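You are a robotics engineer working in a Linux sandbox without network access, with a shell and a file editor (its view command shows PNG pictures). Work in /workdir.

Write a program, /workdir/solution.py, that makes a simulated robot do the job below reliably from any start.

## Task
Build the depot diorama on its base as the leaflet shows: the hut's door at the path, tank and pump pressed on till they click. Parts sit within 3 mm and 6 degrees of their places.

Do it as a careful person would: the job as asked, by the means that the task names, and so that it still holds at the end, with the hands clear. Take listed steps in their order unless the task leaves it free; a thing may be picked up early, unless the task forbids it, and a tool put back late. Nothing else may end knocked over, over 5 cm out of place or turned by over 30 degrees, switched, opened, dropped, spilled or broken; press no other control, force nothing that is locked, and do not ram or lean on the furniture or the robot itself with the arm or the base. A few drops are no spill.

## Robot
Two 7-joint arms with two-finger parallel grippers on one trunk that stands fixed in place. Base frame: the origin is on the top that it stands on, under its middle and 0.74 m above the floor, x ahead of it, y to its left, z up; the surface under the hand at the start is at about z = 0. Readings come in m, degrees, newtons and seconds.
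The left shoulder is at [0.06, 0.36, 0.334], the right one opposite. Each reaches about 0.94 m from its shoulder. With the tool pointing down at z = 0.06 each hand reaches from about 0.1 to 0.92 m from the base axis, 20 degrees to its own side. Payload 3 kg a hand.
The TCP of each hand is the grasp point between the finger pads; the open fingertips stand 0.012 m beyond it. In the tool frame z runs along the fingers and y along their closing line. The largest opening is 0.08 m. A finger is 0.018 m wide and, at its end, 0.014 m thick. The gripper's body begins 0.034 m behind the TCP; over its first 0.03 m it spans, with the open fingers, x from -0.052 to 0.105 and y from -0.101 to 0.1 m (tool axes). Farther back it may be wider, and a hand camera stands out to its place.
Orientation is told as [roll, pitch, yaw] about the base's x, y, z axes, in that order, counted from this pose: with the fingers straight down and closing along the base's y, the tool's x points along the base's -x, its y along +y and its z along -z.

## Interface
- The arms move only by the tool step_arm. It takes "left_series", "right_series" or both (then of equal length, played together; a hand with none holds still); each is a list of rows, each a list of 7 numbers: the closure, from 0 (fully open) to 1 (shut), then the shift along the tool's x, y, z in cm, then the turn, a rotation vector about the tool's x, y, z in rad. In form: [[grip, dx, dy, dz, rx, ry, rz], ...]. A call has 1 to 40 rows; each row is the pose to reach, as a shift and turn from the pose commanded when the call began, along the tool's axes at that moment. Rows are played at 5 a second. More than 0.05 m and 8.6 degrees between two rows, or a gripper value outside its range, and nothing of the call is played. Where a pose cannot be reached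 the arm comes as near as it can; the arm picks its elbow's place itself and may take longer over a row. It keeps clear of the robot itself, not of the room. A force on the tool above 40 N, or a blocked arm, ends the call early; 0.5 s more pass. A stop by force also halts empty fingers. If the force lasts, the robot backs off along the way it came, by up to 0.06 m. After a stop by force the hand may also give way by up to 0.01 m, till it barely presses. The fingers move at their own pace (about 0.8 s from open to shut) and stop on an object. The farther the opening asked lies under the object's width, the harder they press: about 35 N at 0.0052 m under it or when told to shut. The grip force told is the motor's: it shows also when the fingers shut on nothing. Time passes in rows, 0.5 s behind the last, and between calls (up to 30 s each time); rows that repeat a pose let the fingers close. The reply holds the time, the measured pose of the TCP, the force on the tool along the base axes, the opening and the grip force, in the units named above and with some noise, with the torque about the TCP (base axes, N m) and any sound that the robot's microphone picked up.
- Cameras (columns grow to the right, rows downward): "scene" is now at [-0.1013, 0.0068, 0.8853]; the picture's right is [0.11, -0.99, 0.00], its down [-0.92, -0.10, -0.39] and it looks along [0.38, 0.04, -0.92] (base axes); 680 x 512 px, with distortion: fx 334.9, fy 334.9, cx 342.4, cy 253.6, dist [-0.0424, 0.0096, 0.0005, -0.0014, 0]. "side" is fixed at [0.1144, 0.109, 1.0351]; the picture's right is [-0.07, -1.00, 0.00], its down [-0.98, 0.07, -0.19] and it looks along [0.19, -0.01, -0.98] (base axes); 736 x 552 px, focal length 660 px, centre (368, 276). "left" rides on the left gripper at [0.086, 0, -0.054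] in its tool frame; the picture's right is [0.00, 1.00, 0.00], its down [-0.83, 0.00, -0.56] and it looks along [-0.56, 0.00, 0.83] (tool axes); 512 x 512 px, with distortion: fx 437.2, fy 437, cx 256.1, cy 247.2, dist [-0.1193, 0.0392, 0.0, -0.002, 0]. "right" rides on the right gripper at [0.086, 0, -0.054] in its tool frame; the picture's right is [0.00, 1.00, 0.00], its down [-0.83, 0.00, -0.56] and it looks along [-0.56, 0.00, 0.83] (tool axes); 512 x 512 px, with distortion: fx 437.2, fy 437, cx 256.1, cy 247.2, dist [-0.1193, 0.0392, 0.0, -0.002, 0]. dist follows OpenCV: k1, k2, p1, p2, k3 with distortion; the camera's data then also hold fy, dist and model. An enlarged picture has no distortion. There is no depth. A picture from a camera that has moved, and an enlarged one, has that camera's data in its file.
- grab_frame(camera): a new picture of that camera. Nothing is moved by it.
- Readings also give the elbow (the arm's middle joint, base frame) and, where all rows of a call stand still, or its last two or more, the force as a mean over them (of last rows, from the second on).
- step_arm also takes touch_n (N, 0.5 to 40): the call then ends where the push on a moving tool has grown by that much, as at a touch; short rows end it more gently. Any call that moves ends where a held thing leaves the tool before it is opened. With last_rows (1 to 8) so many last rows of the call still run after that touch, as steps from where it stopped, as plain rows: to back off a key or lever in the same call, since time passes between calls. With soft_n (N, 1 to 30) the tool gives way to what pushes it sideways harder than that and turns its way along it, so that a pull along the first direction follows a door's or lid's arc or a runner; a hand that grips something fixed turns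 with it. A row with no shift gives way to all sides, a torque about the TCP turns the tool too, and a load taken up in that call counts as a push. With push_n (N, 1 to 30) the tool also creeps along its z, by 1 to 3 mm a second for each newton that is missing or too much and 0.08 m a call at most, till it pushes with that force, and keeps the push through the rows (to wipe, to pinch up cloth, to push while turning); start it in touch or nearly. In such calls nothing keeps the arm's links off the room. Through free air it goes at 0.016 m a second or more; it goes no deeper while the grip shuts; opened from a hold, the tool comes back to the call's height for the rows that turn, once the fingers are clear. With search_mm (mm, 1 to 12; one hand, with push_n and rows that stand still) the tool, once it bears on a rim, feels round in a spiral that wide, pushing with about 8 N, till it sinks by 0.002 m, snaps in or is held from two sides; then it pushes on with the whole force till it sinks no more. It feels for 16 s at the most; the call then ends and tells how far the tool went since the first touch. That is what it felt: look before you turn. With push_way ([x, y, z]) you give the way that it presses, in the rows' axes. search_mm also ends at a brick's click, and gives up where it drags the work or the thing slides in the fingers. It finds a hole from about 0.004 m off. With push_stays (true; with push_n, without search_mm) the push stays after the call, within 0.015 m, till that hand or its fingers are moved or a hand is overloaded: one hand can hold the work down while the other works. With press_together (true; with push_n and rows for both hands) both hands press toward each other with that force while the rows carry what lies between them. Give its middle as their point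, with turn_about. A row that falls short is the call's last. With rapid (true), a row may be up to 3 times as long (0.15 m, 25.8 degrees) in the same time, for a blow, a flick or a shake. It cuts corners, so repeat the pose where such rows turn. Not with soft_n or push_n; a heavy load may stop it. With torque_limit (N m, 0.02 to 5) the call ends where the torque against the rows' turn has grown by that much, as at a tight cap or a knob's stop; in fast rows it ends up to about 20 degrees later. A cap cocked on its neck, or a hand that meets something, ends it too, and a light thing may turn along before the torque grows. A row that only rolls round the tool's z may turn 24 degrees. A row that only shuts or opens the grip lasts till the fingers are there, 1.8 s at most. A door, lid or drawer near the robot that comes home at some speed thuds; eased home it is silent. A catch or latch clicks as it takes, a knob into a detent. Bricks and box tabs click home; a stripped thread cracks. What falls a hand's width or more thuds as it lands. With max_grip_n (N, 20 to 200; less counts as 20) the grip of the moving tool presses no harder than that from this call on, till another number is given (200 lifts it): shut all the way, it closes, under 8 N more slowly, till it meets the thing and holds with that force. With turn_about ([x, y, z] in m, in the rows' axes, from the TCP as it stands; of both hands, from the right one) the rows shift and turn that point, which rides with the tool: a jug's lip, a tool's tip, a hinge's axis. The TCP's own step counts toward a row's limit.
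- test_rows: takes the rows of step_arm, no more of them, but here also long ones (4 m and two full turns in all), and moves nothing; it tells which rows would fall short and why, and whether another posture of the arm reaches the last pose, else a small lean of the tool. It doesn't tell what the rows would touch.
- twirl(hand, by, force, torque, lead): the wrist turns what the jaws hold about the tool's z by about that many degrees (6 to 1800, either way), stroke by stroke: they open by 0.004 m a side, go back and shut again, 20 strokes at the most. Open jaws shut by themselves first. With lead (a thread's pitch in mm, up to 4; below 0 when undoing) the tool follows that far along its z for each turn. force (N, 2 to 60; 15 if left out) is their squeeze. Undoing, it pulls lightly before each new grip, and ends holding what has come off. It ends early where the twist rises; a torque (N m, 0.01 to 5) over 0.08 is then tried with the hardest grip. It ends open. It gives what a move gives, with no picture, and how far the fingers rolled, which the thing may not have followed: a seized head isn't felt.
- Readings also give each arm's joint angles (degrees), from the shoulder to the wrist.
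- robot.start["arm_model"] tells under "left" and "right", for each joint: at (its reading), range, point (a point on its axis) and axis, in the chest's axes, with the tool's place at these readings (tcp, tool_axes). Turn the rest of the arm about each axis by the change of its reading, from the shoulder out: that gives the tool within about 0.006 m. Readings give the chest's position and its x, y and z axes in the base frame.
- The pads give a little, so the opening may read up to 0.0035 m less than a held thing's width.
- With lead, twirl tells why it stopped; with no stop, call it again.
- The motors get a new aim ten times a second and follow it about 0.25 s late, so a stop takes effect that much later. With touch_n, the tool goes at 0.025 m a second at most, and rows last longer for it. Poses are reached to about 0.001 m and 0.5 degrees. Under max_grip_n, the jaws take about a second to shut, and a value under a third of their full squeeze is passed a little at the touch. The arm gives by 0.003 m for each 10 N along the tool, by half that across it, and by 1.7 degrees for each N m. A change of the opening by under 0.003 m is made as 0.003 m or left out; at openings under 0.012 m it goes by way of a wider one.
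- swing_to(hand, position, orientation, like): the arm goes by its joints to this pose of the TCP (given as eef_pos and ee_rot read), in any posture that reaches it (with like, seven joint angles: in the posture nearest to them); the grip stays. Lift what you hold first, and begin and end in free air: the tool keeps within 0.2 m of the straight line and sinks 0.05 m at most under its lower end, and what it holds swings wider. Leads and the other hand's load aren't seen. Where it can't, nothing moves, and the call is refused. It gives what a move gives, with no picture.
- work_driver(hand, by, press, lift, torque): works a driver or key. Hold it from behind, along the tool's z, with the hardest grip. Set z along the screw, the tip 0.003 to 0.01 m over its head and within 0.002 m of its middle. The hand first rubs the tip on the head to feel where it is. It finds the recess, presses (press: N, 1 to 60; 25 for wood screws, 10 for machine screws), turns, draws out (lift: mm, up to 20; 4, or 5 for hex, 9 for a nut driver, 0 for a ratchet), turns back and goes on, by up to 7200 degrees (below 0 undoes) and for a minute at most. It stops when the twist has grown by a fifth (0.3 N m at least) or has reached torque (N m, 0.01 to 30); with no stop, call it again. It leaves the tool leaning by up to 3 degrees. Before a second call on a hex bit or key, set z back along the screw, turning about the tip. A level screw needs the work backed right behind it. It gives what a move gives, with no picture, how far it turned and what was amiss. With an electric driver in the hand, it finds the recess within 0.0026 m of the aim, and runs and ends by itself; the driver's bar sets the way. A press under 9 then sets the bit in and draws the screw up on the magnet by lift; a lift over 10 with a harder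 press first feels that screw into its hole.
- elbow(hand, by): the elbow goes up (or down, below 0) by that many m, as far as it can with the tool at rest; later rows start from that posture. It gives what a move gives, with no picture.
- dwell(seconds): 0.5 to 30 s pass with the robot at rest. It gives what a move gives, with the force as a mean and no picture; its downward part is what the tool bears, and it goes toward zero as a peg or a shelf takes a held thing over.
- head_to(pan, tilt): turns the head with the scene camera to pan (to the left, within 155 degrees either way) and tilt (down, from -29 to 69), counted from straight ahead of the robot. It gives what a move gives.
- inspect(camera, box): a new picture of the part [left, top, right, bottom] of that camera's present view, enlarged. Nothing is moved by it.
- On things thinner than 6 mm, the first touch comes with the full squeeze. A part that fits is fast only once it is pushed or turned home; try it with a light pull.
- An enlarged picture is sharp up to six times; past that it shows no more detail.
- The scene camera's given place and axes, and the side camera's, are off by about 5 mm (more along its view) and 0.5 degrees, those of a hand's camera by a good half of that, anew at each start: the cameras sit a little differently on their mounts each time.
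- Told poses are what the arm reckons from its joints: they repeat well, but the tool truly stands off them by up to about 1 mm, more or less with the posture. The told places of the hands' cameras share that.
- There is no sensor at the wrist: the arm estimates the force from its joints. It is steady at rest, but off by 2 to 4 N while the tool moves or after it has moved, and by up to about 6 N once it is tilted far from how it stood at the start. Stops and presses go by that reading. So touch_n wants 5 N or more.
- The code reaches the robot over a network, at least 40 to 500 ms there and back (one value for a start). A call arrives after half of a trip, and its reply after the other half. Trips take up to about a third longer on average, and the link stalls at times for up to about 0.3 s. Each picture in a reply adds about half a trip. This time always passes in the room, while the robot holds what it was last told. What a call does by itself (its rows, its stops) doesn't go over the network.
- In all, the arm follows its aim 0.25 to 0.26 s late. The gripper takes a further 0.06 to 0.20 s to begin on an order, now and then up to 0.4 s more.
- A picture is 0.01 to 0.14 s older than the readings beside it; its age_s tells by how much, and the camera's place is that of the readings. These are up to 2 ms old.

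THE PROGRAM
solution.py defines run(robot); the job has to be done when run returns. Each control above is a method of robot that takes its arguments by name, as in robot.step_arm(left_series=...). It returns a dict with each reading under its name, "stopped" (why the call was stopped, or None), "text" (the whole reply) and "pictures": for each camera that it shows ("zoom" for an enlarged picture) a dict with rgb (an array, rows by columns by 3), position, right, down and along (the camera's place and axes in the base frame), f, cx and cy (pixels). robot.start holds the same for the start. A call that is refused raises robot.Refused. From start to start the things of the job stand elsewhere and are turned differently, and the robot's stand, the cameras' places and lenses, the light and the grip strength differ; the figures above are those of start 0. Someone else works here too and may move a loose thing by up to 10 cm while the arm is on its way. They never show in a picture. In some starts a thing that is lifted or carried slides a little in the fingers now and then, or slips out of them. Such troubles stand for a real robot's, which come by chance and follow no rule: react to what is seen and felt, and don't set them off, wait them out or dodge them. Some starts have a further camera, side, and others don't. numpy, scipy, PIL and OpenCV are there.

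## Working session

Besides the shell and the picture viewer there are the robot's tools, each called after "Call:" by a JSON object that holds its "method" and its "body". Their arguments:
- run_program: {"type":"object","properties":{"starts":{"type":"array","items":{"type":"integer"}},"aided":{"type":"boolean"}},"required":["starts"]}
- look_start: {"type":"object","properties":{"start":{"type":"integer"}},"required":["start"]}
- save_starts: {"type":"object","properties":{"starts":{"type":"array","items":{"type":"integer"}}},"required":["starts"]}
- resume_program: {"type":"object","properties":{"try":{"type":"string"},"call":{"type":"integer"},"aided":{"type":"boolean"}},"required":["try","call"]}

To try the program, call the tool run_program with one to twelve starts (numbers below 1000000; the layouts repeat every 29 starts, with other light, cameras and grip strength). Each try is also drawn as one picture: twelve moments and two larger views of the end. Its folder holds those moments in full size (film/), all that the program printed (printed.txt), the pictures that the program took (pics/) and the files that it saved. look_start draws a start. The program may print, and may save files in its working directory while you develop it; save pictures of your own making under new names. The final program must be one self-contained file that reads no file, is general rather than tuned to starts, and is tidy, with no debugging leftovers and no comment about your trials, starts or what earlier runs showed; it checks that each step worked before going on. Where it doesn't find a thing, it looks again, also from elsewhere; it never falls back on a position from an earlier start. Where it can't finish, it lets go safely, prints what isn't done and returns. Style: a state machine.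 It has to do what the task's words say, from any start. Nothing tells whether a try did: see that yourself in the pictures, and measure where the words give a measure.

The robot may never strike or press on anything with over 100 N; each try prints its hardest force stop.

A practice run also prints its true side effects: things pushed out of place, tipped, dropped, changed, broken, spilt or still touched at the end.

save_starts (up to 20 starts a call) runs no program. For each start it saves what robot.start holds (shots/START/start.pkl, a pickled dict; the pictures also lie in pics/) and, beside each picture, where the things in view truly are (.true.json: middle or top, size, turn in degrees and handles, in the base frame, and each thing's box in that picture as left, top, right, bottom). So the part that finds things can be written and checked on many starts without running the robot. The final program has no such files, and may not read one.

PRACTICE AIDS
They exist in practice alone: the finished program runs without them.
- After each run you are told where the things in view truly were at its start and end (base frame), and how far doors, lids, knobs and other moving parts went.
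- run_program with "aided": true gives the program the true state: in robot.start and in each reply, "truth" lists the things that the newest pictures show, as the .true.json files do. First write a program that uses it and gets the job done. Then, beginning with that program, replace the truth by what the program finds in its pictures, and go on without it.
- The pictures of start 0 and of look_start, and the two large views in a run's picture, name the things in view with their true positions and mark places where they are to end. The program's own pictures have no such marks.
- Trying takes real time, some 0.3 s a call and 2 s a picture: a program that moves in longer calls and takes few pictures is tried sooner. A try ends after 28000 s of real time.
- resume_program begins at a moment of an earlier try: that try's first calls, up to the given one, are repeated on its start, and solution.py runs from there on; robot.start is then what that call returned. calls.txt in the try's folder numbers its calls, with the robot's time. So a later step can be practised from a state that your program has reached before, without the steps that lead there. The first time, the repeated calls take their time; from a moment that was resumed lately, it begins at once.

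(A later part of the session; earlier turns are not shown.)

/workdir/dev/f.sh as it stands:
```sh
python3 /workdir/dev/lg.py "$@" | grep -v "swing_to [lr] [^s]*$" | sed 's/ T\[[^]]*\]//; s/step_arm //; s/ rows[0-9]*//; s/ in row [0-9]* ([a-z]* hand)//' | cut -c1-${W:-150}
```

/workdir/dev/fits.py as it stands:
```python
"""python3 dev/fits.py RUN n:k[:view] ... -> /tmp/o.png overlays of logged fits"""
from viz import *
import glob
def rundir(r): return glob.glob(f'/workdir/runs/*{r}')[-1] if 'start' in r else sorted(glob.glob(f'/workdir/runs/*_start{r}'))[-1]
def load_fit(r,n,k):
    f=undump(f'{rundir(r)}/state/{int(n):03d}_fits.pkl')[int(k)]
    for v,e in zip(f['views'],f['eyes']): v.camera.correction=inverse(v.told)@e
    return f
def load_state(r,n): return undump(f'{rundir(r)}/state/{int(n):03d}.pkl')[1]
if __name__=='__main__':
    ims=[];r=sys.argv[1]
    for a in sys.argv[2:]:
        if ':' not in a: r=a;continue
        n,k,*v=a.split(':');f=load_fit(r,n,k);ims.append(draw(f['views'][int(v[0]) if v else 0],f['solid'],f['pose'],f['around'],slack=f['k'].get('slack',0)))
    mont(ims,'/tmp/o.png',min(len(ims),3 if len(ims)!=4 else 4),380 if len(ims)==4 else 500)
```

Call:
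{"method": "run_program", "body": {"starts": [8,9,10,15], "aided": true}}

```text
start 8: the program ran to its end; ended at 2491 s after 1081 calls; force stops 0; side effects: none; picture: runs/021_start8/film.png
truly, at the start (base frame, m): diorama base middle [0.38, 0.065, 0.034], turned -92.0 degrees; door wall middle [0.345, 0.318, 0.036], turned -89.0 degrees; window wall middle [0.449, 0.32, 0.036], turned -89.0 degrees; end wall middle [0.293, 0.317, 0.036], turned -89.0 degrees; end wall middle [0.397, 0.319, 0.036], turned -89.0 degrees; hut roof middle [0.096, 0.217, 0.024], turned 48.0 degrees; stove pipe middle [0.536, -0.264, 0.006], turned 162.0 degrees; tower trestle middle [0.588, -0.208, 0.048], turned -90.0 degrees; telegraph pole middle [0.412, -0.162, 0.078], turned -85.0 degrees; fir tree middle [0.327, -0.17, 0.071], turned -88.0 degrees; picket fence middle [0.17, -0.195, 0.033], turned -85.0 degrees; picket fence middle [0.23, -0.191, 0.033], turned -85.0 degrees; water tank middle [0.319, -0.261, 0.029], turned -100.0 degrees; fuel pump middle [0.237, -0.28, 0.034], turned -85.0 degrees; diorama leaflet middle [0.637, 0.062, 0.133], turned -88.0 degrees; propeller middle [0.358, -0.428, 0.016], turned 0.0 degrees
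truly, at the end (base frame, m): diorama base middle [0.38, 0.065, 0.034], turned -92.0 degrees; door wall middle [0.389, 0.127, 0.052], turned -92.0 degrees; window wall middle [0.458, 0.125, 0.052], turned 88.0 degrees; end wall middle [0.425, 0.176, 0.052], turned 178.0 degrees; end wall middle [0.422, 0.076, 0.052], turned 178.0 degrees; hut roof middle [0.423, 0.127, 0.097], turned 88.0 degrees; stove pipe middle [0.423, 0.127, 0.128], turned -150.0 degrees; tower trestle middle [0.434, 0.002, 0.058], turned 88.0 degrees; telegraph pole middle [0.349, 0.182, 0.08], turned 88.0 degrees; fir tree middle [0.371, -0.039, 0.073], turned -49.0 degrees; picket fence middle [0.298, 0.065, 0.035], turned 88.0 degrees; picket fence middle [0.18, 0.036, 0.003], turned 135.0 degrees; water tank middle [0.434, 0.002, 0.115], turned 14.0 degrees; fuel pump middle [0.351, 0.038, 0.05], turned 25.0 degrees; yard parts board middle [0.295, -0.223, 0.012], turned -85.0 degrees; hut parts board middle [0.325, 0.317, 0.011], turned -89.0 degrees
Could not bring it to its goal: DROPPED window wall.
Could not bring it to its goal: DROPPED end wall.
Could not see whether it still sits in the fingers as it was gripped: the base is not where it was.
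Could not bring it to its goal: the base is not where it was seen.
Could not bring it to its goal: the base is not where it was seen.
Could not see whether it still sits in the fingers as it was gripped: the base is not where it was.
Could not see whether it still sits in the fingers as it was gripped: the base is not where it was.
Could not see whether it still sits in the fingers as it was gripped: the base is not where it was.
Could not see whether it still sits in the fingers as it was gripped: the base is not where it was.
Could not bring it to its goal: DROPPED pipe.
solution.py:2354: UserWarning: Gimbal lock detected. Setting third angle to zero since it is not possible to uniquely determine all angles.
  self.state = self.advance()
Could not bring it to its goal: DROPPED tree.
Could not see the part and the base from near by: the fence is not where it was seen.
Could not see the part and the base from near by: the fence is not where it was seen.
Could not see the part and the base from near by: the fence is not where it was seen.
Could not bring it to its goal: DROPPED fence.
Could not grip it and lift it: the fingers did not close on the fence.
Could not go to the part and check that it is still there: the fence has been moved.
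support.pose @ step.seat @ symmetries(part.kind, 15), key=lambda pose: gap(pose, part.pose)[1])
  File "solution.py", line 1417, in <lambda>
    seat = min(support.pose @ step.seat @ symmetries(part.kind, 15), key=lambda pose: gap(pose, part.pose)[1])
                                                                                      ~~~^^^^^^^^^^^^^^^^^
  File "solution.py", line 63, in gap
    v = to_twist(inverse(a) @ b)
                 ~~~~~~~~~~~^~~
ValueError: matmul: Input operand 1 does not have enough dimensions (has 0, gufunc core with signature (n?,k),(k,m?)->(n?,m?) requires 1)

start 9: the program ran to its end; ended at 1675 s after 905 calls; force stops 0; side effects: none; picture: runs/021_start9/film.png
truly, at the start (base frame, m): diorama base middle [0.398, 0.073, 0.034], turned -92.0 degrees; door wall middle [0.359, 0.324, 0.036], turned -88.0 degrees; window wall middle [0.463, 0.327, 0.036], turned -88.0 degrees; end wall middle [0.307, 0.323, 0.036], turned -88.0 degrees; end wall middle [0.411, 0.326, 0.036], turned -88.0 degrees; hut roof middle [0.235, 0.39, 0.032], turned 176.0 degrees; stove pipe middle [0.239, 0.054, 0.006], turned -64.0 degrees; tower trestle middle [0.063, -0.107, 0.048], turned -125.0 degrees; telegraph pole middle [0.492, -0.161, 0.078], turned -85.0 degrees; fir tree middle [0.638, -0.172, 0.063], turned -17.0 degrees; picket fence middle [0.251, -0.198, 0.033], turned -85.0 degrees; picket fence middle [0.311, -0.192, 0.033], turned -85.0 degrees; water tank middle [0.421, -0.297, 0.029], turned 36.0 degrees; fuel pump middle [0.334, -0.266, 0.017], turned -5.0 degrees; diorama leaflet middle [0.641, 0.112, 0.133], turned -88.0 degrees; yard parts board middle [0.376, -0.224, 0.012], turned -85.0 degrees
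truly, at the end (base frame, m): diorama base middle [0.397, 0.074, 0.034], turned -91.0 degrees; door wall middle [0.406, 0.136, 0.052], turned -92.0 degrees; window wall middle [0.475, 0.134, 0.052], turned 89.0 degrees; end wall middle [0.441, 0.185, 0.052], turned -1.0 degrees; end wall middle [0.439, 0.085, 0.052], turned 179.0 degrees; hut roof middle [0.235, 0.401, 0.032], turned 176.0 degrees; stove pipe middle [0.239, 0.054, 0.006], turned -64.0 degrees; tower trestle middle [0.451, 0.011, 0.058], turned 179.0 degrees; telegraph pole middle [0.388, -0.077, 0.014], turned 4.0 degrees; fir tree middle [0.721, -0.29, 0.019], turned 41.0 degrees; picket fence middle [0.315, 0.074, 0.035], turned -91.0 degrees; picket fence middle [0.177, -0.054, 0.025], turned -30.0 degrees; water tank middle [0.451, 0.011, 0.115], turned 169.0 degrees; fuel pump middle [0.368, 0.047, 0.05], turned 95.0 degrees
n the row's line, as far along as the tool got.
Could not choose the hand and the grip: no grip on the end wall has room.
Could not choose the hand and the grip: no grip on the roof has room.
Could not choose the hand and the grip: no grip on the roof has room.
Could not choose the hand and the grip: no grip on the roof has room.
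Could not choose the hand and the grip: no grip on the roof has room.
Could not choose the hand and the grip: no grip on the roof has room.
Could not choose the hand and the grip: no grip on the roof has room.
Could not bring it to its goal: DROPPED tank.
Could not ease it in and push it home: the tank does not go in.
Could not see whether it still sits in the fingers as it was gripped: the base is not where it was.
Could not ease it in and push it home: the tank does not go in.
Could not ease it in and push it home: the tank does not go in.
Could not bring it to its goal: DROPPED pump.
Could not go to the part and check that it is still there: there is no room at the pump.
Could not bring it to its goal: DROPPED tree.
Could not choose the hand and the grip: no grip on the tree has room.
Could not choose the hand and the grip: no grip on the tree has room.
Could not choose the hand and the grip: no grip on the tree has room.
Could not bring it to its goal: DROPPED pole.
Could not see the part and the base from near by: the pole is nowhere to be seen.
Could not choose the hand and the grip: no grip on the tree has room.
Could not choose the hand and the grip: no grip on the tree has room.
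Could not choose the hand and the grip: no grip on the tree has room.
Could not see the part and the base from near by: the pole is nowhere to be seen.
Could not bring it to its goal: DROPPED fence.
Could not see the part and the base from near by: the fence is not where it was seen.
Could not go to the part and check that it is still there: the fence is gone from its place.
Could not see the part and the base from near by: the fence is not where it was seen.
Could not see the part and the base from near by: the fence is not where it was seen.
Could not choose the hand and the grip: no grip on the fence has room.
Could not see the part and the base from near by: the fence is not where it was seen.
Could not choose the hand and the grip: no grip on the fence has room.
Could not choose the hand and the grip: no grip on the fence has room.
Could not choose the hand and the grip: no grip on the fence has room.
Not done: roof, pipe, tree, pole, fence.

start 10: the program ran to its end; ended at 1496 s after 876 calls; force stops 0; side effects: none; picture: runs/021_start10/film.png
truly, at the start (base frame, m): diorama base middle [0.307, 0.139, 0.034], turned -176.0 degrees; door wall middle [0.319, 0.405, 0.036], turned -85.0 degrees; window wall middle [0.422, 0.414, 0.036], turned -85.0 degrees; end wall middle [0.267, 0.401, 0.036], turned -85.0 degrees; end wall middle [0.371, 0.409, 0.036], turned -85.0 degrees; hut roof middle [0.205, 0.374, 0.032], turned 87.0 degrees; stove pipe middle [0.573, -0.156, 0.006], turned -58.0 degrees; tower trestle middle [0.122, -0.178, 0.048], turned -118.0 degrees; telegraph pole middle [0.469, -0.058, 0.078], turned -89.0 degrees; fir tree middle [0.421, -0.251, 0.063], turned -84.0 degrees; picket fence middle [0.225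, -0.075, 0.033], turned -89.0 degrees; picket fence middle [0.285, -0.075, 0.033], turned -89.0 degrees; water tank middle [0.397, -0.124, 0.029], turned 162.0 degrees; fuel pump middle [0.152, -0.112, 0.009], turned 9.0 degrees; diorama leaflet middle [0.615, 0.139, 0.133], turned -87.0 degrees; hut parts board middle [0.297, 0.403, 0.011], turned -85.0 degrees
truly, at the end (base frame, m): diorama base middle [0.308, 0.139, 0.034], turned -176.0 degrees; door wall middle [0.371, 0.136, 0.052], turned 5.0 degrees; window wall middle [0.376, 0.068, 0.052], turned -175.0 degrees; end wall middle [0.423, 0.106, 0.052], turned 95.0 degrees; end wall middle [0.324, 0.098, 0.052], turned 94.0 degrees; hut roof middle [0.374, 0.102, 0.097], turned -175.0 degrees; stove pipe middle [0.374, 0.102, 0.128], turned 81.0 degrees; tower trestle middle [0.251, 0.079, 0.058], turned 94.0 degrees; telegraph pole middle [0.421, 0.182, 0.08], turned -176.0 degrees; fir tree middle [0.204, 0.137, 0.073], turned 16.0 degrees; picket fence middle [0.222, 0.078, 0.027], turned 94.0 degrees; picket fence middle [0.285, -0.074, 0.033], turned -89.0 degrees; water tank middle [0.251, 0.079, 0.115], turned 88.0 degrees; fuel pump middle [0.278, 0.165, 0.05], turned -154.0 degrees
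Could not bring it to its goal: DROPPED window wall.
Could not bring it to its goal: DROPPED end wall.
Could not choose the hand and the grip: no grip on the end wall has room.
Could not choose the hand and the grip: no grip on the end wall has room.
Could not choose the hand and the grip: no grip on the end wall has room.
Could not bring it to its goal: DROPPED end wall.
Could not choose the hand and the grip: no grip on the end wall has room.
Could not bring it to its goal: DROPPED door wall.
Could not bring it to its goal: DROPPED roof.
Could not bring it to its goal: DROPPED tank.
Could not bring it to its goal: DROPPED pump.
Could not bring it to its goal: DROPPED tree.
Could not go to the part and check that it is still there: the tree has been moved.
Could not go to the part and check that it is still there: the tree has been moved.
solution.py:2354: UserWarning: Gimbal lock detected. Setting third angle to zero since it is not possible to uniquely determine all angles.
  self.state = self.advance()
Could not bring it to its goal: DROPPED pole.
Could not bring it to its goal: DROPPED fence.
Could not choose the hand and the grip: no grip on the fence has room.
Could not choose the hand and the grip: no grip on the fence has room.
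Could not choose the hand and the grip: no grip on the fence has room.
Could not choose the hand and the grip: no grip on the fence has room.
Could not choose the hand and the grip: no grip on the fence has room.
Could not choose the hand and the grip: no grip on the fence has room.
Could not choose the hand and the grip: no grip on the fence has room.
Could not choose the hand and the grip: no grip on the fence has room.
Could not choose the hand and the grip: no grip on the fence has room.
Could not choose the hand and the grip: no grip on the fence has room.
Could not choose the hand and the grip: no grip on the fence has room.
Could not choose the hand and the grip: no grip on the fence has room.
Not done: fence, fence.

start 15: the program ran to its end; ended at 1418 s after 831 calls; force stops 0; side effects: none; picture: runs/021_start15/film.png
truly, at the start (base frame, m): diorama base middle [0.361, 0.13, 0.034], turned -84.0 degrees; door wall middle [0.388, 0.392, 0.036], turned -93.0 degrees; window wall middle [0.492, 0.387, 0.036], turned -93.0 degrees; end wall middle [0.336, 0.394, 0.036], turned -93.0 degrees; end wall middle [0.44, 0.39, 0.036], turned -93.0 degrees; hut roof middle [0.196, 0.459, 0.029], turned -64.0 degrees; stove pipe middle [0.608, -0.187, 0.006], turned 160.0 degrees; tower trestle middle [0.454, -0.156, 0.056], turned 88.0 degrees; telegraph pole middle [0.482, -0.094, 0.078], turned -93.0 degrees; fir tree middle [0.39, -0.285, 0.063], turned 114.0 degrees; picket fence middle [0.238, -0.097, 0.033], turned -93.0 degrees; picket fence middle [0.298, -0.099, 0.033], turned -93.0 degrees; water tank middle [0.355, -0.18, 0.029], turned -71.0 degrees; fuel pump middle [0.12, -0.096, 0.009], turned 126.0 degrees; diorama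 leaflet middle [0.635, 0.112, 0.133], turned -93.0 degrees; nose case middle [0.436, -0.447, 0.024], turned -93.0 degrees
truly, at the end (base frame, m): diorama base middle [0.361, 0.13, 0.034], turned -84.0 degrees; door wall middle [0.368, 0.322, 0.011], turned -161.0 degrees; window wall middle [0.43, 0.199, 0.052], turned 96.0 degrees; end wall middle [0.391, 0.246, 0.052], turned 6.0 degrees; end wall middle [0.402, 0.146, 0.052], turned -174.0 degrees; hut roof middle [0.196, 0.458, 0.029], turned -64.0 degrees; stove pipe middle [0.608, -0.187, 0.006], turned 160.0 degrees; tower trestle middle [0.423, 0.074, 0.058], turned -174.0 degrees; telegraph pole middle [0.315, 0.242, 0.08], turned -84.0 degrees; fir tree middle [0.366, 0.026, 0.073], turned 37.0 degrees; picket fence middle [0.28, 0.12, 0.035], turned -84.0 degrees; picket fence middle [0.289, 0.03, 0.035], turned -84.0 degrees; water tank middle [0.402, -0.04, 0.027], turned -43.0 degrees; fuel pump middle [0.336, 0.099, 0.05], turned -40.0 degrees
Could not bring it to its goal: DROPPED end wall.
Could not line it up with its seat: the end wall may have slid in the fingers.
Could not bring it to its goal: DROPPED end wall.
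Could not go to the part and check that it is still there: the end wall has been moved.
Could not grip it and lift it: the fingers did not get round the end wall: stopped in row 9 (right hand): the force on the tool changed by as much as was asked; the commanded pose now lies on the row's line, as far along as the tool got.
Could not choose the hand and the grip: no grip on the end wall has room.
Could not bring it to its goal: DROPPED door wall.
Could not choose the hand and the grip: no grip on the door wall has room.
Could not choose the hand and the grip: no grip on the door wall has room.
Could not choose the hand and the grip: no grip on the door wall has room.
Could not choose the hand and the grip: no grip on the door wall has room.
Could not choose the hand and the grip: no grip on the door wall has room.
Could not choose the hand and the grip: no grip on the door wall has room.
Could not bring it to its goal: DROPPED trestle.
Could not bring it to its goal: DROPPED tank.
Could not see the part and the base from near by: the tank is nowhere to be seen.
Could not bring it to its goal: DROPPED pump.
solution.py:2354: UserWarning: Gimbal lock detected. Setting third angle to zero since it is not possible to uniquely determine all angles.
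  self.state = self.advance()
Could not see the part and the base from near by: the tank is nowhere to be seen.
Could not bring it to its goal: DROPPED tree.
Could not grip it and lift it: the fingers did not close on the tree.
Could not bring it to its goal: DROPPED fence.
Could not line it up with its seat: the fence may have slid in the fingers.
Could not see that it sits in its place: the fence does not sit right.
Could not grip it and lift it: the fingers did not close on the fence.
Could not go to the part and check that it is still there: the fence has been moved.
Not done: door wall, roof, pipe, tank.
```

```bash
cd /workdir; cat > dev/sh.sh <<'EOF'
python3 /workdir/dev/lg.py "$1" | grep "${2:-.}" | sed 's/there is no clear way for the/noway/g; s/the [a-z ]* sits badly in the fingers./badly/g;s/there is no room at the [a-z ]*\./noroom/g; s/no grip on the [a-z ]* has room./nogrip/g; s/the [a-z ]* is not where it was seen./notthere/g; s/the [a-z ]* is nowhere to be seen./nowhere/g; s/the [a-z ]* has been moved./moved/g; s/the base is not where it was./nobase/g; s/the fingers did not //g' | cut -c1-${W:-620}
EOF
for s in 8 9 10 15; do sh dev/sh.sh $s '!\['; echo; done
```

```text
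[4] t=36 LOCATE: l0.2/1/0 ![8]DROPPED window wall. T[([.486 .244 .009] 3.0 90 [.0 .018])] r4.3/15/23 W[14][2.4 -0.1 2.6] W[17][0.1 0.4 -0.1] REST[20] r6.0/1/15 W[27][-0.3 -0.2 0.1] OFFER[30] l4.0/77/38 W[36][1.3 0.7 2.5] sf0.3  [0.1 -0.4 0.5] 
[44] t=237 LOCATE: r0.4/0/0 ![48]DROPPED end wall. T[([.296 .318 .036] -89.0 8 [.008 .064]) ([.397 .319 .036] -89.0 0 [.008 .064])] r1.2/8/0 sf0.1  [0.3 0.1 0.4] 
[83] t=417 LOCATE: r2.5/15/15 R[87] W[89][9. 1.5 -1.7] ![91]nobase ![93]notthere ![95]notthere W[99][-0.4 -0.2 0.3] ![101]nobase W[105][0.2 -0.1 -0.2] ![107]nobase W[111][0.1 -0.1 -0.] ![113]nobase W[117][-0.1 0. 0.7] ![119]nobase W[123][-0.1 0. 0.7] REST[126]
[142] t=1082 LOCATE: r3.8/17/23 ![146]DROPPED pipe. T[([.581 -.322 .007] -63.0 85 [-.003 .017])] r3.0/8/45 W[154][0.5 -0.1 -0.2] OFFER[157] l1.5/45/0 W[163][-0.2 -0. 0.1] sf-0.9  [0.3 -0.2 1.] 
[204] t=1400 LOCATE: l0.2/0/0 ![208]DROPPED tree. T[([.399 -.028 .043] 29.0 107 [-.004 .09])] l4.3/1/30 OFFER[216] r1.5/60/15 W[222][-0.3 0.2 0.4] sf0.6  [0.1 0.2 0.3] 
[244] t=1596 LOCATE: ![244]notthere ![246]notthere ![248]notthere l2.4/15/15 sf-0.1  [0.2 0.6 0.2] 
[261] t=1769 LOCATE: r6.9/67/23 ![265]DROPPED fence. T[([.298 .065 .035] 88.0 0 [.01 .06]) ([.26 -.063 .003] 11.0 90 [.0 .006])] l2.9/15/15 REST[273] r2.6/7/8 REST[280] l2.8/7/8 REST[287] r2.7/0/0 REST[294] r2.6/0/0 REST[301] l2.8/0/0 REST[308] l2.7/0/0 REST[315]
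[317] t=2156 LOCATE: l2.7/0/0 REST[323] r2.9/7/8 ![327]close on the fence. r3.0/8/8 ![331]moved r2.7/0/0 REST[339] r2.7/0/0 REST[346] r2.6/0/0 REST[353] l2.8/8/8 REST[360] r3.0/15/15 REST[367]
ValueError: matmul: Input operand 1 does not have enough dimensions (has 0, gufunc core with signature (n?,k),(k,m?)->(n?,m?) requires 1) ![369]gap(pose, part.pose)[1])

[4] t=28 LOCATE: l0.2/1/0 ![8]DROPPED window wall. T[([.491 .144 .027] -141.0 90 [.024 .029])] ![11]nogrip l0.1/1/0 r3.5/0/0 ![16]close on the window wall. l3.1/0/0 ![20]moved r8.0/2/15 OFFER[28] l3.9/79/45 W[34][0.2 0. 0.7] sf0.3  [0.2 -0.4 0.5] 
[42] t=190 LOCATE: r0.6/1/0 ![46]DROPPED end wall. T[([.26 .307 .011] -76.0 90 [.008 .013]) ([.411 .326 .036] -88.0 0 [.008 .064])] r1.7/12/12 ![51]get round the end wall: stopped in row 8 r2.1/0/0 ![56]get round the end wall: stopped in row 8 r2.0/12/12 ![61]get round the end wall: stopped in row 8 r2.2/12/12 ![66]get round the end wall: stopped in row 9 r2.3/0/0 ![71]get round the end wall: stopped in row 9 r2.3/24/24 ![76]get round the end wall: stopped in row 8 r2.5/0/0 ![81]get round the end wall: stopped in row 9
[84] t=336 LOCATE: r1.8/12/12 ![87]get round the end wall: stopped in row 9 r2.1/0/0 ![92]get round the end wall: stopped in row 9 r2.0/12/12 ![97]get round the end wall: stopped in row 9 r2.2/12/12 ![102]get round the end wall: stopped in row 9 r2.3/24/24 ![107]get round the end wall: stopped in row 9 r2.4/0/0 REST[115] ![117]nogrip r0.2/0/1
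[165] t=650 LOCATE: ![166]nogrip r0.1/0/0 ![169]nogrip r0.1/0/0 ![172]nogrip r0.1/0/0
[175] t=657 LOCATE: ![176]nogrip r0.1/0/0 ![179]nogrip r0.1/0/0 ![182]nogrip r0.1/0/0
[196] t=720 LOCATE: l0.3/0/0 ![200]DROPPED tank. T[([.436 -.353 .023] 17.0 87 [-.009 .054])] r4.4/33/53 W[208][0.9 -0.2 -0.9] S ![212]the tank does not go in. sf11.3 W[216][1.2 -0.3 -0.6] ![218]nobase W[222][1.5 0.2 -0.8] S ![226]the tank does not go in. sf11.5 R[228] R[228] W[230][1.4 -0. -0.7] S ![234]the tank does not go in. sf11.3 R[236] R[236] W[238][1.3 0.4 -0.4] sf0.6  [1.6 0.3 0.3] 
[246] t=994 LOCATE: r5.2/34/50 W[250][-0.9 -0.1 2.4] ![251]DROPPED pump. T[([.354 -.237 .017] -115.0 90 [.004 .03])] l4.7/5/54 W[259][0.7 -0.1 -0.8] OFFER[262] r4.7/67/22 ![264]noroom W[268][0.9 0.1 -1.1] OFFER[271] r5.8/86/15 W[277][-0.5 -0. 0.4] sf-1.1  [0.1 0.3 0.2] 
[285] t=1184 LOCATE: r0.5/8/7 ![289]DROPPED tree. T[([.721 -.29 .019] 41.0 106 [-.032 .069])] ![292]nogrip r0.3/8/8 ![295]nogrip r0.3/8/8 ![298]nogrip r0.3/8/8
[301] t=1218 LOCATE: r0.5/0/0 ![305]DROPPED pole. T[([.388 -.077 .014] 4.0 84 [-.014 .041])] ![307]nowhere
[310] t=1270 LOCATE: ![311]nogrip r0.1/0/0 ![314]nogrip r0.1/0/0 ![317]nogrip r0.1/0/0
[331] t=1326 LOCATE: ![331]nowhere
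[334] t=1352 LOCATE: l0.8/1/0 ![338]DROPPED fence. T[([.315 .074 .035] -91.0 0 [.01 .06]) ([.259 -.242 .019] 22.0 112 [.007 .032])] l0.9/0/0 W[344][0.3 0.2 -0.1] W[347][0.4 0.2 0.2] REST[350] ![351]notthere l1.9/9/7 ![355]the fence is gone from its place. ![357]notthere ![359]notthere ![362]nogrip l1.9/9/7
[365] t=1600 LOCATE: ![365]notthere ![368]nogrip l1.9/9/7 ![371]nogrip l1.9/9/7 ![374]nogrip l1.9/9/7
[380] t=1669 FINISH: ![380]roof, pipe, tree, pole, fence.

[4] t=51 LOCATE: l0.7/1/0 ![8]DROPPED window wall. T[([.425 .415 .036] -85.0 8 [.008 .064])] l0.7/8/0 sf0.5  [0.1 -0.2 0.4] 
[21] t=136 LOCATE: r2.9/23/22 ![25]DROPPED end wall. T[([.35 .456 .029] -97.0 44 [.007 .051]) ([.373 .409 .036] -85.0 8 [.008 .064])] ![28]nogrip r0.4/23/23 ![31]nogrip r0.4/23/23 ![34]nogrip r0.4/23/23
[37] t=193 LOCATE: l1.6/8/8 ![41]DROPPED end wall. T[([.353 .463 .017] -82.0 90 [.008 .026]) ([.381 .109 .027] -17.0 90 [.024 .029])] r5.2/12/12 W[47][-5.5 0.2 2.6] W[50][0.2 0.4 -0.3] REST[53] ![55]nogrip r0.5/12/11 r1.9/0/0 W[61][0.2 0.4 0.9] REST[64] r8.3/0/45 OFFER[71] l6.4/60/45 W[77][0.2 -0.6 0.2] sf-0.4  [0.3 -0.2 0.6] 
[113] t=598 LOCATE: r0.9/7/7 ![117]DROPPED door wall. T[([.339 .208 .027] -128.0 90 [.024 .029])] r3.2/0/0 W[123][0.1 -0.2 -0.1] W[126][-0.7 0. 0.8] REST[129] r5.2/1/45 OFFER[136] l3.7/50/23 W[142][0.6 -0.9 -0.1] sf-0.5  [0.3 0.2 0.6] 
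[150] t=784 LOCATE: r3.0/39/38 ![154]DROPPED roof. T[([.344 .306 .031] -153.0 9 [-.002 .064])] r0.6/4/8 S sf0.4  [0.8 0.3 0.4] 
[198] t=991 LOCATE: r0.6/0/2 ![202]DROPPED tank. T[([.397 -.124 .029] 162.0 0 [.008 .05])] r0.3/0/2 sf-0.2  [0.7 0.1 1.8] 
[215] t=1062 LOCATE: l5.1/0/1 ![219]DROPPED pump. T[([.417 -.052 .017] 178.0 90 [.004 .03])] l5.6/25/79 OFFER[227] r1.2/31/15 W[233][0.4 -0.2 -1.1] sf-1.7  [0.5 -0.4 0.] 
[241] t=1186 LOCATE: r0.6/0/0 ![245]DROPPED tree. T[([.351 .002 .025] 145.0 87 [-.011 .061])] l2.9/16/38 ![249]moved l4.1/6/23 ![253]moved l4.2/15/15 OFFER[261] r1.4/53/22 W[267][-0.6 -0.3 -1.7] sf0.3  [0.4 -0. 0.4] 
[275] t=1328 LOCATE: l0.5/0/0 ![279]DROPPED pole. T[([.454 .018 .07] -89.0 2 [.0 .141])] r0.2/1/0 W[287][-0.7 0.4 0.5] sf0.1  [0.1 0.2 0.2] 
[295] t=1407 LOCATE: r2.3/15/15 ![299]DROPPED fence. T[([.222 .078 .027] 94.0 90 [.024 .03]) ([.285 -.074 .033] -89.0 0 [.008 .058])] ![302]nogrip r1.5/15/15 ![305]nogrip r1.5/15/15 ![308]nogrip r1.5/15/15
[311] t=1433 LOCATE: ![312]nogrip r1.5/15/15 ![315]nogrip r1.5/15/15 ![318]nogrip r1.5/15/15
[321] t=1433 LOCATE: ![322]nogrip r1.5/15/15 ![325]nogrip r1.5/15/15 ![328]nogrip r1.5/15/15
[331] t=1433 LOCATE: ![332]nogrip r1.5/15/15 ![335]nogrip r1.5/15/15 ![338]nogrip r1.5/15/15
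[344] t=1487 FINISH: ![344]fence, fence.

[15] t=91 LOCATE: r0.8/8/7 ![19]DROPPED end wall. T[([.336 .393 .036] -92.0 0 [.008 .064]) ([.44 .39 .036] -93.0 0 [.008 .064])] r1.0/7/7 ![27]the end wall may have slid in the fingers. W[31][-0.6 -0. 0.4] sf-0.1  [0.3 -0.3 0.3] 
[39] t=189 LOCATE: l0.3/0/0 ![43]DROPPED end wall. T[([.391 .246 .052] 6.0 0 [.024 .08]) ([.418 .39 .024] -92.0 90 [.021 .026])] l1.4/12/12 ![47]moved l2.3/24/24 W[55][1.6 -0. -1.1] REST[58] r1.2/0/0 ![62]get round the end wall: stopped in row 9 ![65]nogrip r1.2/0/0 r7.7/0/45 OFFER[73] l5.7/60/45 W[79][0.4 -0. -0.4] sf-0.5  [0.1 -0.1 0.2] 
[87] t=382 LOCATE: r1.2/11/7 ![91]DROPPED door wall. T[([.368 .322 .011] -161.0 90 [.008 .013])] ![94]nogrip r0.2/11/8 ![97]nogrip r0.2/11/8 ![100]nogrip r0.2/11/8
[103] t=422 LOCATE: ![104]nogrip r0.2/11/8 ![107]nogrip r0.2/11/8 ![110]nogrip r0.2/11/8
[113] t=422 LOCATE: l0.9/22/22 ![117]DROPPED trestle. T[([.484 .208 .043] 138.0 152 [-.01 .096])] r3.8/2/75 OFFER[125] l1.4/37/38 W[131][0.2 -0.6 -0.4] sf-1.5 VERIFY[136] W[136][1.1 -0. -0.7]  [0.1 -0.8 0.5] unfelt
[140] t=556 LOCATE: l0.2/0/0 ![144]DROPPED tank. T[([.402 -.04 .027] -41.0 65 [-.009 .063])] ![146]nowhere
[149] t=610 LOCATE: l7.7/23/67 ![153]DROPPED pump. T[([.167 -.125 .009] 105.0 90 [-.004 .022])] r4.5/1/45 W[161][0.8 -0.1 -0.5] OFFER[164] l1.7/45/0 W[170][-0.3 0. 0.3] sf-3.3  [0.3 -0.1 0.4] 
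[178] t=749 LOCATE: ![178]nowhere
[181] t=785 LOCATE: l0.3/0/0 ![185]DROPPED tree. T[([.367 .07 .043] -175.0 106 [-.008 .093])] r3.4/5/38 OFFER[193] l1.5/46/30 ![196]close on the tree. W[200][-1.9 -0.3 1.2] OFFER[203] l1.0/30/15 W[209][0.2 -0.1 0.] sf-0.2  [0.3 0.6 0.4] 
[242] t=1037 LOCATE: r2.6/22/22 ![246]DROPPED fence. T[([.28 .12 .035] -84.0 0 [.01 .06]) ([.288 .027 .045] -81.0 7 [.016 .075])] r2.7/1/7 ![254]the fence may have slid in the fingers. W[258][0. -0.3 3.3] S sf-0.2 ![264]the fence does not sit right.  [0.4 0.1 0.1]  l2.8/3/0 ![269]close on the fence. r2.1/0/0 ![273]moved r1.1/0/0 W[279][0.1 0.1 0.] REST[282] r9.4/22/38 OFFER[289] l6.3/76/22 W[295][-0.6 -0.4 -1.7] R[296] R[296] sf-0.3  [0.3 0.5 0.2] 
[306] t=1411 FINISH: ![306]door wall, roof, pipe, tank.
```

```bash
cd /workdir/dev; rm -f /tmp/o.png; cat why.py | head -50; python3 why3.py 9:166 15:94 2>&1 | cut -c1-260
```

```text
from worlds import *
import collections
def why(pl,pose,goals):
    C=collections.Counter();G=pl.rough_grips(pose) if goals.purpose=="shift" else pl.grips(pose,goals)
    for least,cost,gp,grip,width in G:
        tool=pl.off_floor(gp@grip,width);tag=f'w{width*1000:.0f}z{apply(grip,.003*Z)[2]*1000:.0f}'
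        if tool is None: C[tag,'floor']+=1;continue
        g=Grip(pl.part.solid,inverse(gp)@tool)
        if not g.possible: C[tag,'self']+=1;continue
        if abs(g.width-width)>1.3*MM: C[tag,'width']+=1;continue
        if not pl.hand_room(tool,g,LIFT): C[tag,'room']+=1;continue
        for h in pl.spaces:
            C[tag,h[0]+('arm' if not pl.stop(h,tool,g,LIFT) else 'leave' if not pl.best_leave(h,g,goals)[1] else 'OK')]+=1
    out={}
    for (t,r),n in C.items(): out.setdefault(t,[]).append(f'{r} {n}')
    print(goals.purpose,len(G),np.isfinite(goals.costs).sum(),'; '.join(t+': '+','.join(v) for t,v in out.items()))
def top(room,centre,R=.16,extra=()):
    im=np.full((400,400,3),255,np.uint8);P=Obstacles(room).points;P=P[np.argsort(P[:,2])]
    for t in room.floors: cv2.polylines(im,[((centre[1::-1]-apply(t.pose,t.solid.high*[[1,1,0],[1,-1,0],[-1,-1,0],[-1,1,0]])[:,1::-1])/R*200+200).astype(np.int32)],True,(0,0,0))
    col=cv2.applyColorMap(np.clip(P[:,2]/.15*255,0,255).astype(np.uint8),cv2.COLORMAP_JET).reshape(-1,3)
    for p,c in zip(((centre[1::-1]-P[:,1::-1])/R*200+200).astype(int),col): cv2.circle(im,tuple(map(int,p)),1,tuple(map(int,c)),-1)
    for y in(.36,-.36): cv2.circle(im,tuple(map(int,(centre[1::-1]-(y,.06))/R*200+200)),int(.076/R*200),(0,0,0))
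    return im
if __name__=='__main__':
    ims=[]
    for a in sys.argv[1:]:
        s,k=a.split(':');rig,room=world(int(s))
        for step in STEPS:
            part=[t for t in room.parts if t.kind==step.kind and not t.built][0]
            if step.kind==k or k==str(STEPS.index(step)): break
            part.put(room.named(step.support).pose@step.seat,MM);part.built=True
        pl=Planner(rig,room,part,step,[]);print(a,show(part.pose))
        for g in (pl.seats(),pl.offers('left' if part.centre[1]>.1 else 'right'),pl.rests()): why(pl,part.pose,g)
        ims.append(top(room,(part.centre+pl.seats().poses[0,:3,3])/2,.3) if k.isdigit() else top(room,part.centre))
    cv2.imwrite('/tmp/o.png',np.hstack(ims))
9:166 roof [584.34 -24.28  48.47] rpy[-178.7    -1.28  -87.85] base [396.59  74.92   0.65] rpy[ -0.14   0.31 -91.21]
seat 0 6 
offer 245 12 w61z-2: self 245
rest 0 24 
  (0, 0, 40) 22  -60/01:lOKrOK -60/02:lOKr- -52/01:lOKrOK -52/02:lOKr80 -45/01:lOKrOK -45/02:lOKrOK -38/01:lOKrOK -38/02:lOKrOK -30/01:lOKrOK -30/02:lOKrOK -22/01:lOKrOK -22/02:lOKrOK -15/01:lOKrOK -15/02:lOKrOK -8/01:lOKrOK -8/02:lOKrOK 0/01:lOKrOK 0/02:lOKrO
  (0, 0, 45) 22  -75/01:lOKr-51 -15/01:lOKrOK -15/02:lOKrOK -8/01:lOKrOK -8/02:lOKrOK 0/01:lOKrOK 0/02:lOKrOK 8/01:lOKrOK 8/02:lOKrOK 15/01:lOKrOK 15/02:lOKrOK 75/02:lOKrOK
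  (0, 0, 49.5) 22  -75/01:lOKr-51 -68/01:lOKrOK -60/01:lOKrOK -52/01:lOKrOK -45/01:lOKrOK -38/01:lOKrOK -38/02:lOKrOK -30/01:lOKrOK -30/02:lOKrOK -22/01:lOKrOK -22/02:lOKrOK -15/01:lOKrOK -15/02:lOKrOK -8/01:lOKrOK -8/02:lOKrOK 0/01:lOKrOK 0/02:lOKrOK 8/01:lOK
15:94 door wall [358.2  346.8   10.42] rpy[90.67 -0.08 18.82] base [361.12 130.82  -0.19] rpy[  0.02   0.17 -83.98]
seat 0 6 
offer 40 12 w56z28: floor 40
rest 36 96 w56z28: floor 36
  (0, 0, 42) 5  -30/01:lOKrOK -30/02:lOKrOK -22/01:lOKrOK -22/02:lOKrOK -15/01:lOKrOK -15/02:lOKrOK -8/01:lOKrOK -8/02:lOKrOK 0/01:lOKrOK 0/02:lOKrOK 8/01:lOKrOK 8/02:lOKrOK 15/01:lOKrOK 15/02:lOKrOK 22/01:lOKrOK 22/02:lOKrOK 30/01:lOKrOK 30/02:lOKrOK
  (0, 0, 49) 5  -45/01:lOKrOK -45/02:lOKr64 -38/01:lOKrOK -38/02:lOKrOK -30/01:lOKrOK -30/02:lOKrOK -22/01:lOKrOK -22/02:lOKrOK -15/01:lOKrOK -15/02:lOKrOK -8/01:lOKrOK -8/02:lOKrOK 0/01:lOKrOK 0/02:lOKrOK 8/01:lOKrOK 8/02:lOKrOK 15/01:lOKrOK 15/02:lOKrOK 22/0
  (29, 0, 46) 5  -38/01:lOKrOK -38/02:lOKrOK -30/01:lOKrOK -30/02:lOKrOK -30/11:lOKrOK -30/12:lOKrOK -22/01:lOKrOK -22/02:lOKrOK -22/11:lOKrOK -22/12:lOKrOK -15/01:lOKrOK -15/02:lOKrOK -15/11:lOKrOK -15/12:lOKrOK -8/01:lOKrOK -8/02:lOKrOK -8/11:lOKrOK -8/12:lO
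```

View /tmp/o.png

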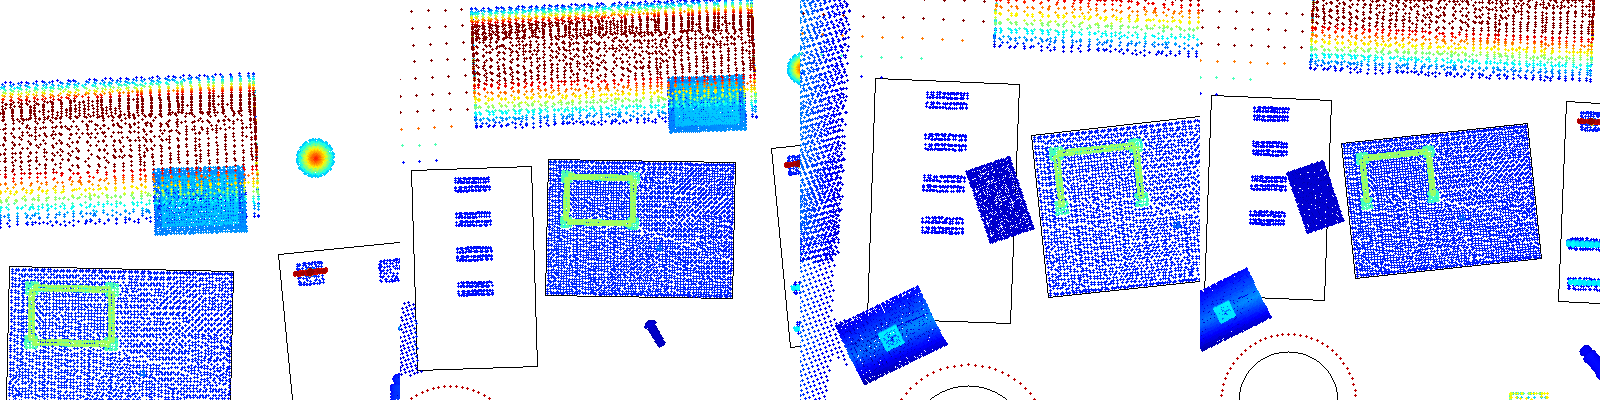

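```bash
cd /workdir/dev; W=150 sh f.sh 9 50-51 55-56 60-61 | grep "end wall q=0.[5-9]\|^\[\|touch_n\|board\|base" | head -30;  W=150 sh f.sh 8 88-93 101 | grep -v "fit_held" | head -30
```

```text
[50] REACH end wall call=128 t=219 cpu=44
 fit#0 fitted hut board q=0.80 n=348 d=[-2.43 -0.44 -0.02] [0.08 0.25 -0.1]
 fit#1 fitted end wall q=0.83 n=436 d=[-2.31 -0.27 0.08] [0.84 -1.47 0.1]
 fit#2 fitted end wall q=0.81 n=442 d=[-2.81 -0.36 -2.16] [2.6 -7.67 0.12]
 fit#3 fitted end wall q=0.81 n=441 d=[-2.76 -0.37 3.62] [-0.36 3.84 0.23]
[51] GRASP end wall call=133 t=232 cpu=45
 135 {'touch_n': 7} r [263.28 308.49 36.69] F[-0.9 -1.5 4.3] o75.6 stopped: touch 
[55] REACH end wall call=136 t=238 cpu=48
 fit#0 fitted hut board q=0.78 n=369 d=[-0.46 -0.26 -0.28] [-0.09 0.01 -0.1]
 fit#1 fitted end wall q=0.86 n=426 d=[0.41 0.16 -0.71] [-0.71 1.09 -0.02]
 fit#2 fitted end wall q=0.86 n=427 d=[0.39 0.19 -3.77] [0.84 -4.73 -0.05]
 fit#3 fitted end wall q=0.86 n=425 d=[0.2 0.08 2.2] [-2.16 6.85 0.03]
[56] GRASP end wall call=141 t=247 cpu=48
 143 {'touch_n': 7} r [265.22 310.18 34.7] F[1. -1.6 1.6] o75.6 stopped: touch 
[60] REACH end wall call=144 t=253 cpu=51
 fit#0 fitted hut board q=0.79 n=344 d=[0.53 0.01 0.32] [-0. 0.01 0.05]
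 fit#1 fitted end wall q=0.83 n=430 d=[-0.39 -0.04 0.83] [0.22 -1.36 -0.24]
 fit#2 fitted end wall q=0.82 n=436 d=[-0.69 -0.15 -1.66] [1.73 -7.35 -0.2]
 fit#3 fitted end wall q=0.82 n=437 d=[-0.71 -0.18 4.17] [-1.16 4.13 -0.17]
[61] GRASP end wall call=147 t=259 cpu=51
 149 {'touch_n': 7} r [262.52 309.17 35.22] F[-1. -1.8 2.1] o79.6 stopped: touch 
[88] EYE roof call=244 t=437 cpu=55
[89] WITNESS roof call=245 t=437 cpu=55
 248 inspect {'camera': 'left', 'box': [195, 171, 328, 304]} {'3.82 times; it has an f, cx and cy of its own': ''}
 fit#0 side_views fingers q=0.72 n=270 d=[1.06 0.52 2.15] [-0.1 0.05 -0.02]
 witness [-2.63 0.22 3.05]mm [-1.99 14.61 -1.05]deg foot [9. 1.5 -1.7]
[90] CARRY roof call=248 t=443 cpu=57
 move seat right cost 1.0 lean 15/30 w23.4 open34 grip [-0.01 4.45 50.7] rpy[-176.75 29.92 91.48]
[91] EYE roof call=251 t=450 cpu=57
 fit#1 follow base q=0.40 n=75 d=[0.18 0.66 -0.35] [0.18 -0.03 -0.15]
!! Could not see whether it still sits in the fingers as it was gripped: the base is not where it was.
[92] RECOVER roof call=252 t=450 cpu=57
[93] CARRY roof call=252 t=450 cpu=57
 fit#0 fitted yard board q=0.33 n=216 d=[4.02 3.32 -0.36] [0.06 -0.08 0.72]
 fit#1 fitted hut board q=0.59 n=121 d=[0.49 0.4 -0.88] [0.05 -0.12 -0.04]
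 fit#2 fitted fence q=0.39 n=67 d=[9.17 -2.78 0.11] [1.38 -1.91 6.59]
 fit#3 fitted fence q=0.52 n=63 d=[5.45 1. -0.78] [-1.52 -4.34 -6.66]
 fit#4 fitted fence q=0.46 n=55 d=[9.45 1.04 -0.92] [-2.12 2.38 -9.42]
 fit#5 fitted fence q=0.47 n=57 d=[7.96 -6.7 -1.71] [-2.75 -0.7 -6.46]
 fit#6 fitted fence q=0.45 n=56 d=[7.4 -2.7 -1.41] [-1.27 -2.1 -7.63]
 fit#7 fitted fence q=0.38 n=51 d=[8.12 -0.86 -0.23] [1.96 -5.47 -9.49]
 fit#8 fitted fence q=0.50 n=65 d=[9.07 7.08 0.24] [-1.16 2.93 -3.12]
 fit#9 fitted yard board q=0.86 n=277 d=[1.09 -2.88 2.28] [-0.18 -0.19 0.46]
 fit#10 fitted hut board q=0.77 n=292 d=[-4.58 -4.58 3.58] [0.1 -0.18 0.23]
 fit#11 fitted leaflet q=0.86 n=343 d=[1.3 -0.59 2.53] [0.14 1.26 0.46]
 fit#12 fitted base q=0.66 n=384 d=[-3.71 -0.35 -0.47] [-0.21 0. 2.06]
 fit#13 fitted base q=0.05 n=380 d=[-2.3 -7.92 -1.82] [0.13 -0.15 0.49]
 fit#14 fitted base q=0.11 n=362 d=[7.83 -5.79 2.05] [0.1 -0.19 -1.65]
 fit#15 fitted base q=0.63 n=389 d=[-3.73 3.25 -0.63] [-0.29 -0.01 5.35]
 fit#16 fitted base q=0.07 n=354 d=[3.49 -6.84 -1.41] [-0. -0.05 0.47]
 fit#17 fitted base q=0.04 n=343 d=[2.54 2.37 1.17] [0.06 0.13 -0.55]
```

```bash
cd /workdir/dev; W=150 sh f.sh 8 244-250 | grep "fence\|^\[" | head -30; W=150 sh f.sh 9 210-212 240-244 | grep -v fit_held | head -34; python3 why3.py 8:275 | head -4 | cut -c1-400
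```

```text
[244] LOCATE call=702 t=1596 cpu=494
 fit#0 fitted fence q=0.02 n=147 d=[0.44 4.48 0.02] [-0.02 0.02 10.24]
 fit#1 fitted fence q=0.01 n=196 d=[-5.38 1.17 0.51] [1.69 0.21 -6.03]
 fit#2 fitted fence q=0.03 n=158 d=[6.46 -2.8 -0.04] [1.21 0.79 1.93]
 fit#3 fitted fence q=0.02 n=147 d=[-1.59 4.12 0.03] [-0.01 0.02 9.22]
 fit#4 fitted fence q=0.02 n=156 d=[8.1 -2.9 -0.09] [0.06 0.08 9.21]
 fit#5 fitted fence q=0.01 n=139 d=[2.75 2.29 -0.02] [0. 0.03 9.87]
 fit#6 fitted fence q=0.05 n=212 d=[-13.4 0.85 0.14] [-0.07 0.01 -16.07]
!! Could not see the part and the base from near by: the fence is not where it was seen.
[245] RECOVER fence call=706 t=1604 cpu=496
[246] LOCATE fence call=706 t=1604 cpu=496
 fit#1 fitted fence q=0.72 n=282 d=[2.1 0.25 -0.24] [0.81 -0.13 -0.2]
 fit#2 fitted fence q=0.74 n=273 d=[5.12 0.4 -0.01] [-0.06 3.75 -0.05]
 fit#3 fitted fence q=0.72 n=280 d=[-0.13 -0.09 0.3] [0.97 -5.98 0.19]
 fit#4 fitted fence q=0.57 n=282 d=[2.53 0.28 -0.02] [0.77 -0.19 -0.22]
 fit#5 fitted fence q=0.71 n=278 d=[1.8 3.74 -0.28] [0.95 -0.09 -0.45]
 fit#6 fitted fence q=0.71 n=281 d=[2.35 -3.24 -0.23] [0.85 -0.14 -0.21]
 fit#7 fitted fence q=0.61 n=272 d=[2.35 0.3 0.2] [0.95 -0.37 -0.31]
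 fit#8 fitted fence q=0.13 n=299 d=[-2.42 0.64 0.09] [-0.05 0.13 -0.73]
 fit#9 fitted fence q=0.13 n=300 d=[-0.45 0.89 -0.27] [-1.07 -2.36 -5.14]
 fit#10 fitted fence q=0.13 n=274 d=[3.41 1.92 4.99] [0.87 -0.36 -1.53]
 fit#11 fitted fence q=0.12 n=284 d=[-1.15 1.24 0.02] [0.02 0.06 -1.89]
 fit#12 fitted fence q=0.12 n=297 d=[1.06 1.61 -0.17] [0.01 0.02 -4.77]
 fit#13 fitted fence q=0.11 n=300 d=[0.88 0.09 -0.12] [0.02 -0.17 -3.89]
 fit#14 fitted fence q=0.12 n=304 d=[1.29 0.83 -0.11] [0.1 -0.04 -3.13]
 fit#15 fitted fence q=0.13 n=293 d=[-2.64 1.29 0.03] [0.03 -0.39 -3.69]
 fit#16 fitted fence q=0.11 n=312 d=[-1.47 1.64 -0.16] [-0.74 2.04 -4.17]
 fit#17 fitted fence q=0.12 n=286 d=[2.19 2.57 5.16] [0.15 1.59 3.26]
 fit#18 fitted fence q=0.14 n=287 d=[-2.96 1.34 -0.02] [-0.11 0.01 1.79]
 fit#19 fitted fence q=0.13 n=292 d=[-3.12 1.58 0.06] [0.06 -0.12 -4.25]
[210] EYE tank call=464 t=802 cpu=133
 fit#7 follow base q=0.62 n=119 d=[0.32 1.53 -0.37] [0.15 -0.2 0.1]
 fit#8 follow trestle q=0.55 n=201 d=[-0.37 -1.3 1.12] [0.07 -0.12 0.18]
[211] AIM tank call=465 t=802 cpu=134
 466 {'touch_n': 9} r [452.65 11.39 136.16] F[-1.4 -1.3 1.6] o45.2 
 467 {'touch_n': 9} r [451.65 11.19 134.55] F[-0.2 -1.5 2.3] o45.2 
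 fit#7 follow base q=0.62 n=158 d=[-0.15 -0.15 0.47] [-0.13 -0.09 0.42]
 fit#8 follow trestle q=0.64 n=349 d=[1.08 1.11 -0.06] [0.04 -0.02 -0.58]
 469 {'touch_n': 9} r [453.14 13.77 130.7] F[-2.2 -1.8 -0.1] o45.2 
 470 {'touch_n': 9} r [453.34 13.27 130.] F[0.2 -2.9 1.5] o45.2 
[212] INSERT tank call=470 t=809 cpu=134
 471 {'touch_n': 6} r [453.54 13.57 128.3] F[-1.8 -3.3 1.8] o45.2 stopped: touch 
 472 {'push_n': 12, 'search_mm': 2} r [455.15 14.06 128.2] F[-2.1 -2.6 11.7] o45.2 {'the right tool went since the first touch': [0.0014, 0.0004, 0.00
 473 r [455.14 13.87 128.1] F[1. -2.2 3.7] o45.2 
!! Could not ease it in and push it home: the tank does not go in.
 shortfall 11.3
[240] EYE tank call=555 t=974 cpu=148
 fit#7 follow base q=0.41 n=13 d=[1.82 -0.4 -0.23] [-0.14 -0.08 -0.17]
 fit#8 follow trestle q=0.70 n=182 d=[0.07 -0.09 -0.27] [-0.02 0.05 0.08]
[241] AIM tank call=556 t=974 cpu=148
 557 {'touch_n': 9} r [450.22 9.33 135.26] F[0.6 -0.3 1.7] o45.0 
 558 {'touch_n': 9} r [451.72 9.83 134.96] F[0. -1.8 0.2] o45.0 
 559 {'touch_n': 9} r [450.72 9.03 135.06] F[0.3 -1.5 2.4] o45.0 
 fit#7 follow base q=0.44 n=37 d=[-0.11 -2.19 -1.39] [-0.17 -0.1 0.32]
 fit#8 follow trestle q=0.68 n=380 d=[0. -0.41 -0.17] [-0.05 -0.01 0.16]
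 561 {'touch_n': 9} r [451.64 8.9 129.45] F[1.2 -2.2 1.3] o45.0 
 562 {'touch_n': 9} r [450.14 8.8 129.05] F[1. -0.6 2.1] o45.0 
 563 {'touch_n': 9} r [451.04 9.7 129.65] F[0.5 -1.8 2.] o45.0 
[242] INSERT tank call=563 t=984 cpu=149
 564 {'touch_n': 6} r [451.04 9.7 120.65] F[1.5 -1.5 3.1] o45.0 
 565 {'touch_n': 10} r [451.64 10.7 117.55] F[-1.5 -3.5 4.] o45.0 stopped: touch 
 566 {'push_n': 30} r [451.64 10.41 116.25] F[0.5 0.3 31.4] o45.0 {'heard': 'snap'}
 567 r [451.04 9.71 116.45] F[1.7 0. 3.] o45.0 
 shortfall 0.6
8:275 fence [154.67  36.23   3.  ] rpy[89.95 -0.05 89.8 ] base [379.78  65.56  -0.34] rpy[ -0.01   0.05 -91.47]
seat 2 6 w74z38: room 2
offer 18 12 w74z38: lOK 10,rOK 10,room 8
rest 18 96 w74z38: lOK 10,rOK 10,room 8Traceback (most recent call last):
  File "/workdir/dev/lg.py", line 12, in <module>
    if a<=n<=b and 'grab_frame' not in l: print(tidy(l))
                                          ~~~~~^^^^^^^^^
BrokenPipeError: [Errno 32] Broken pipe
```

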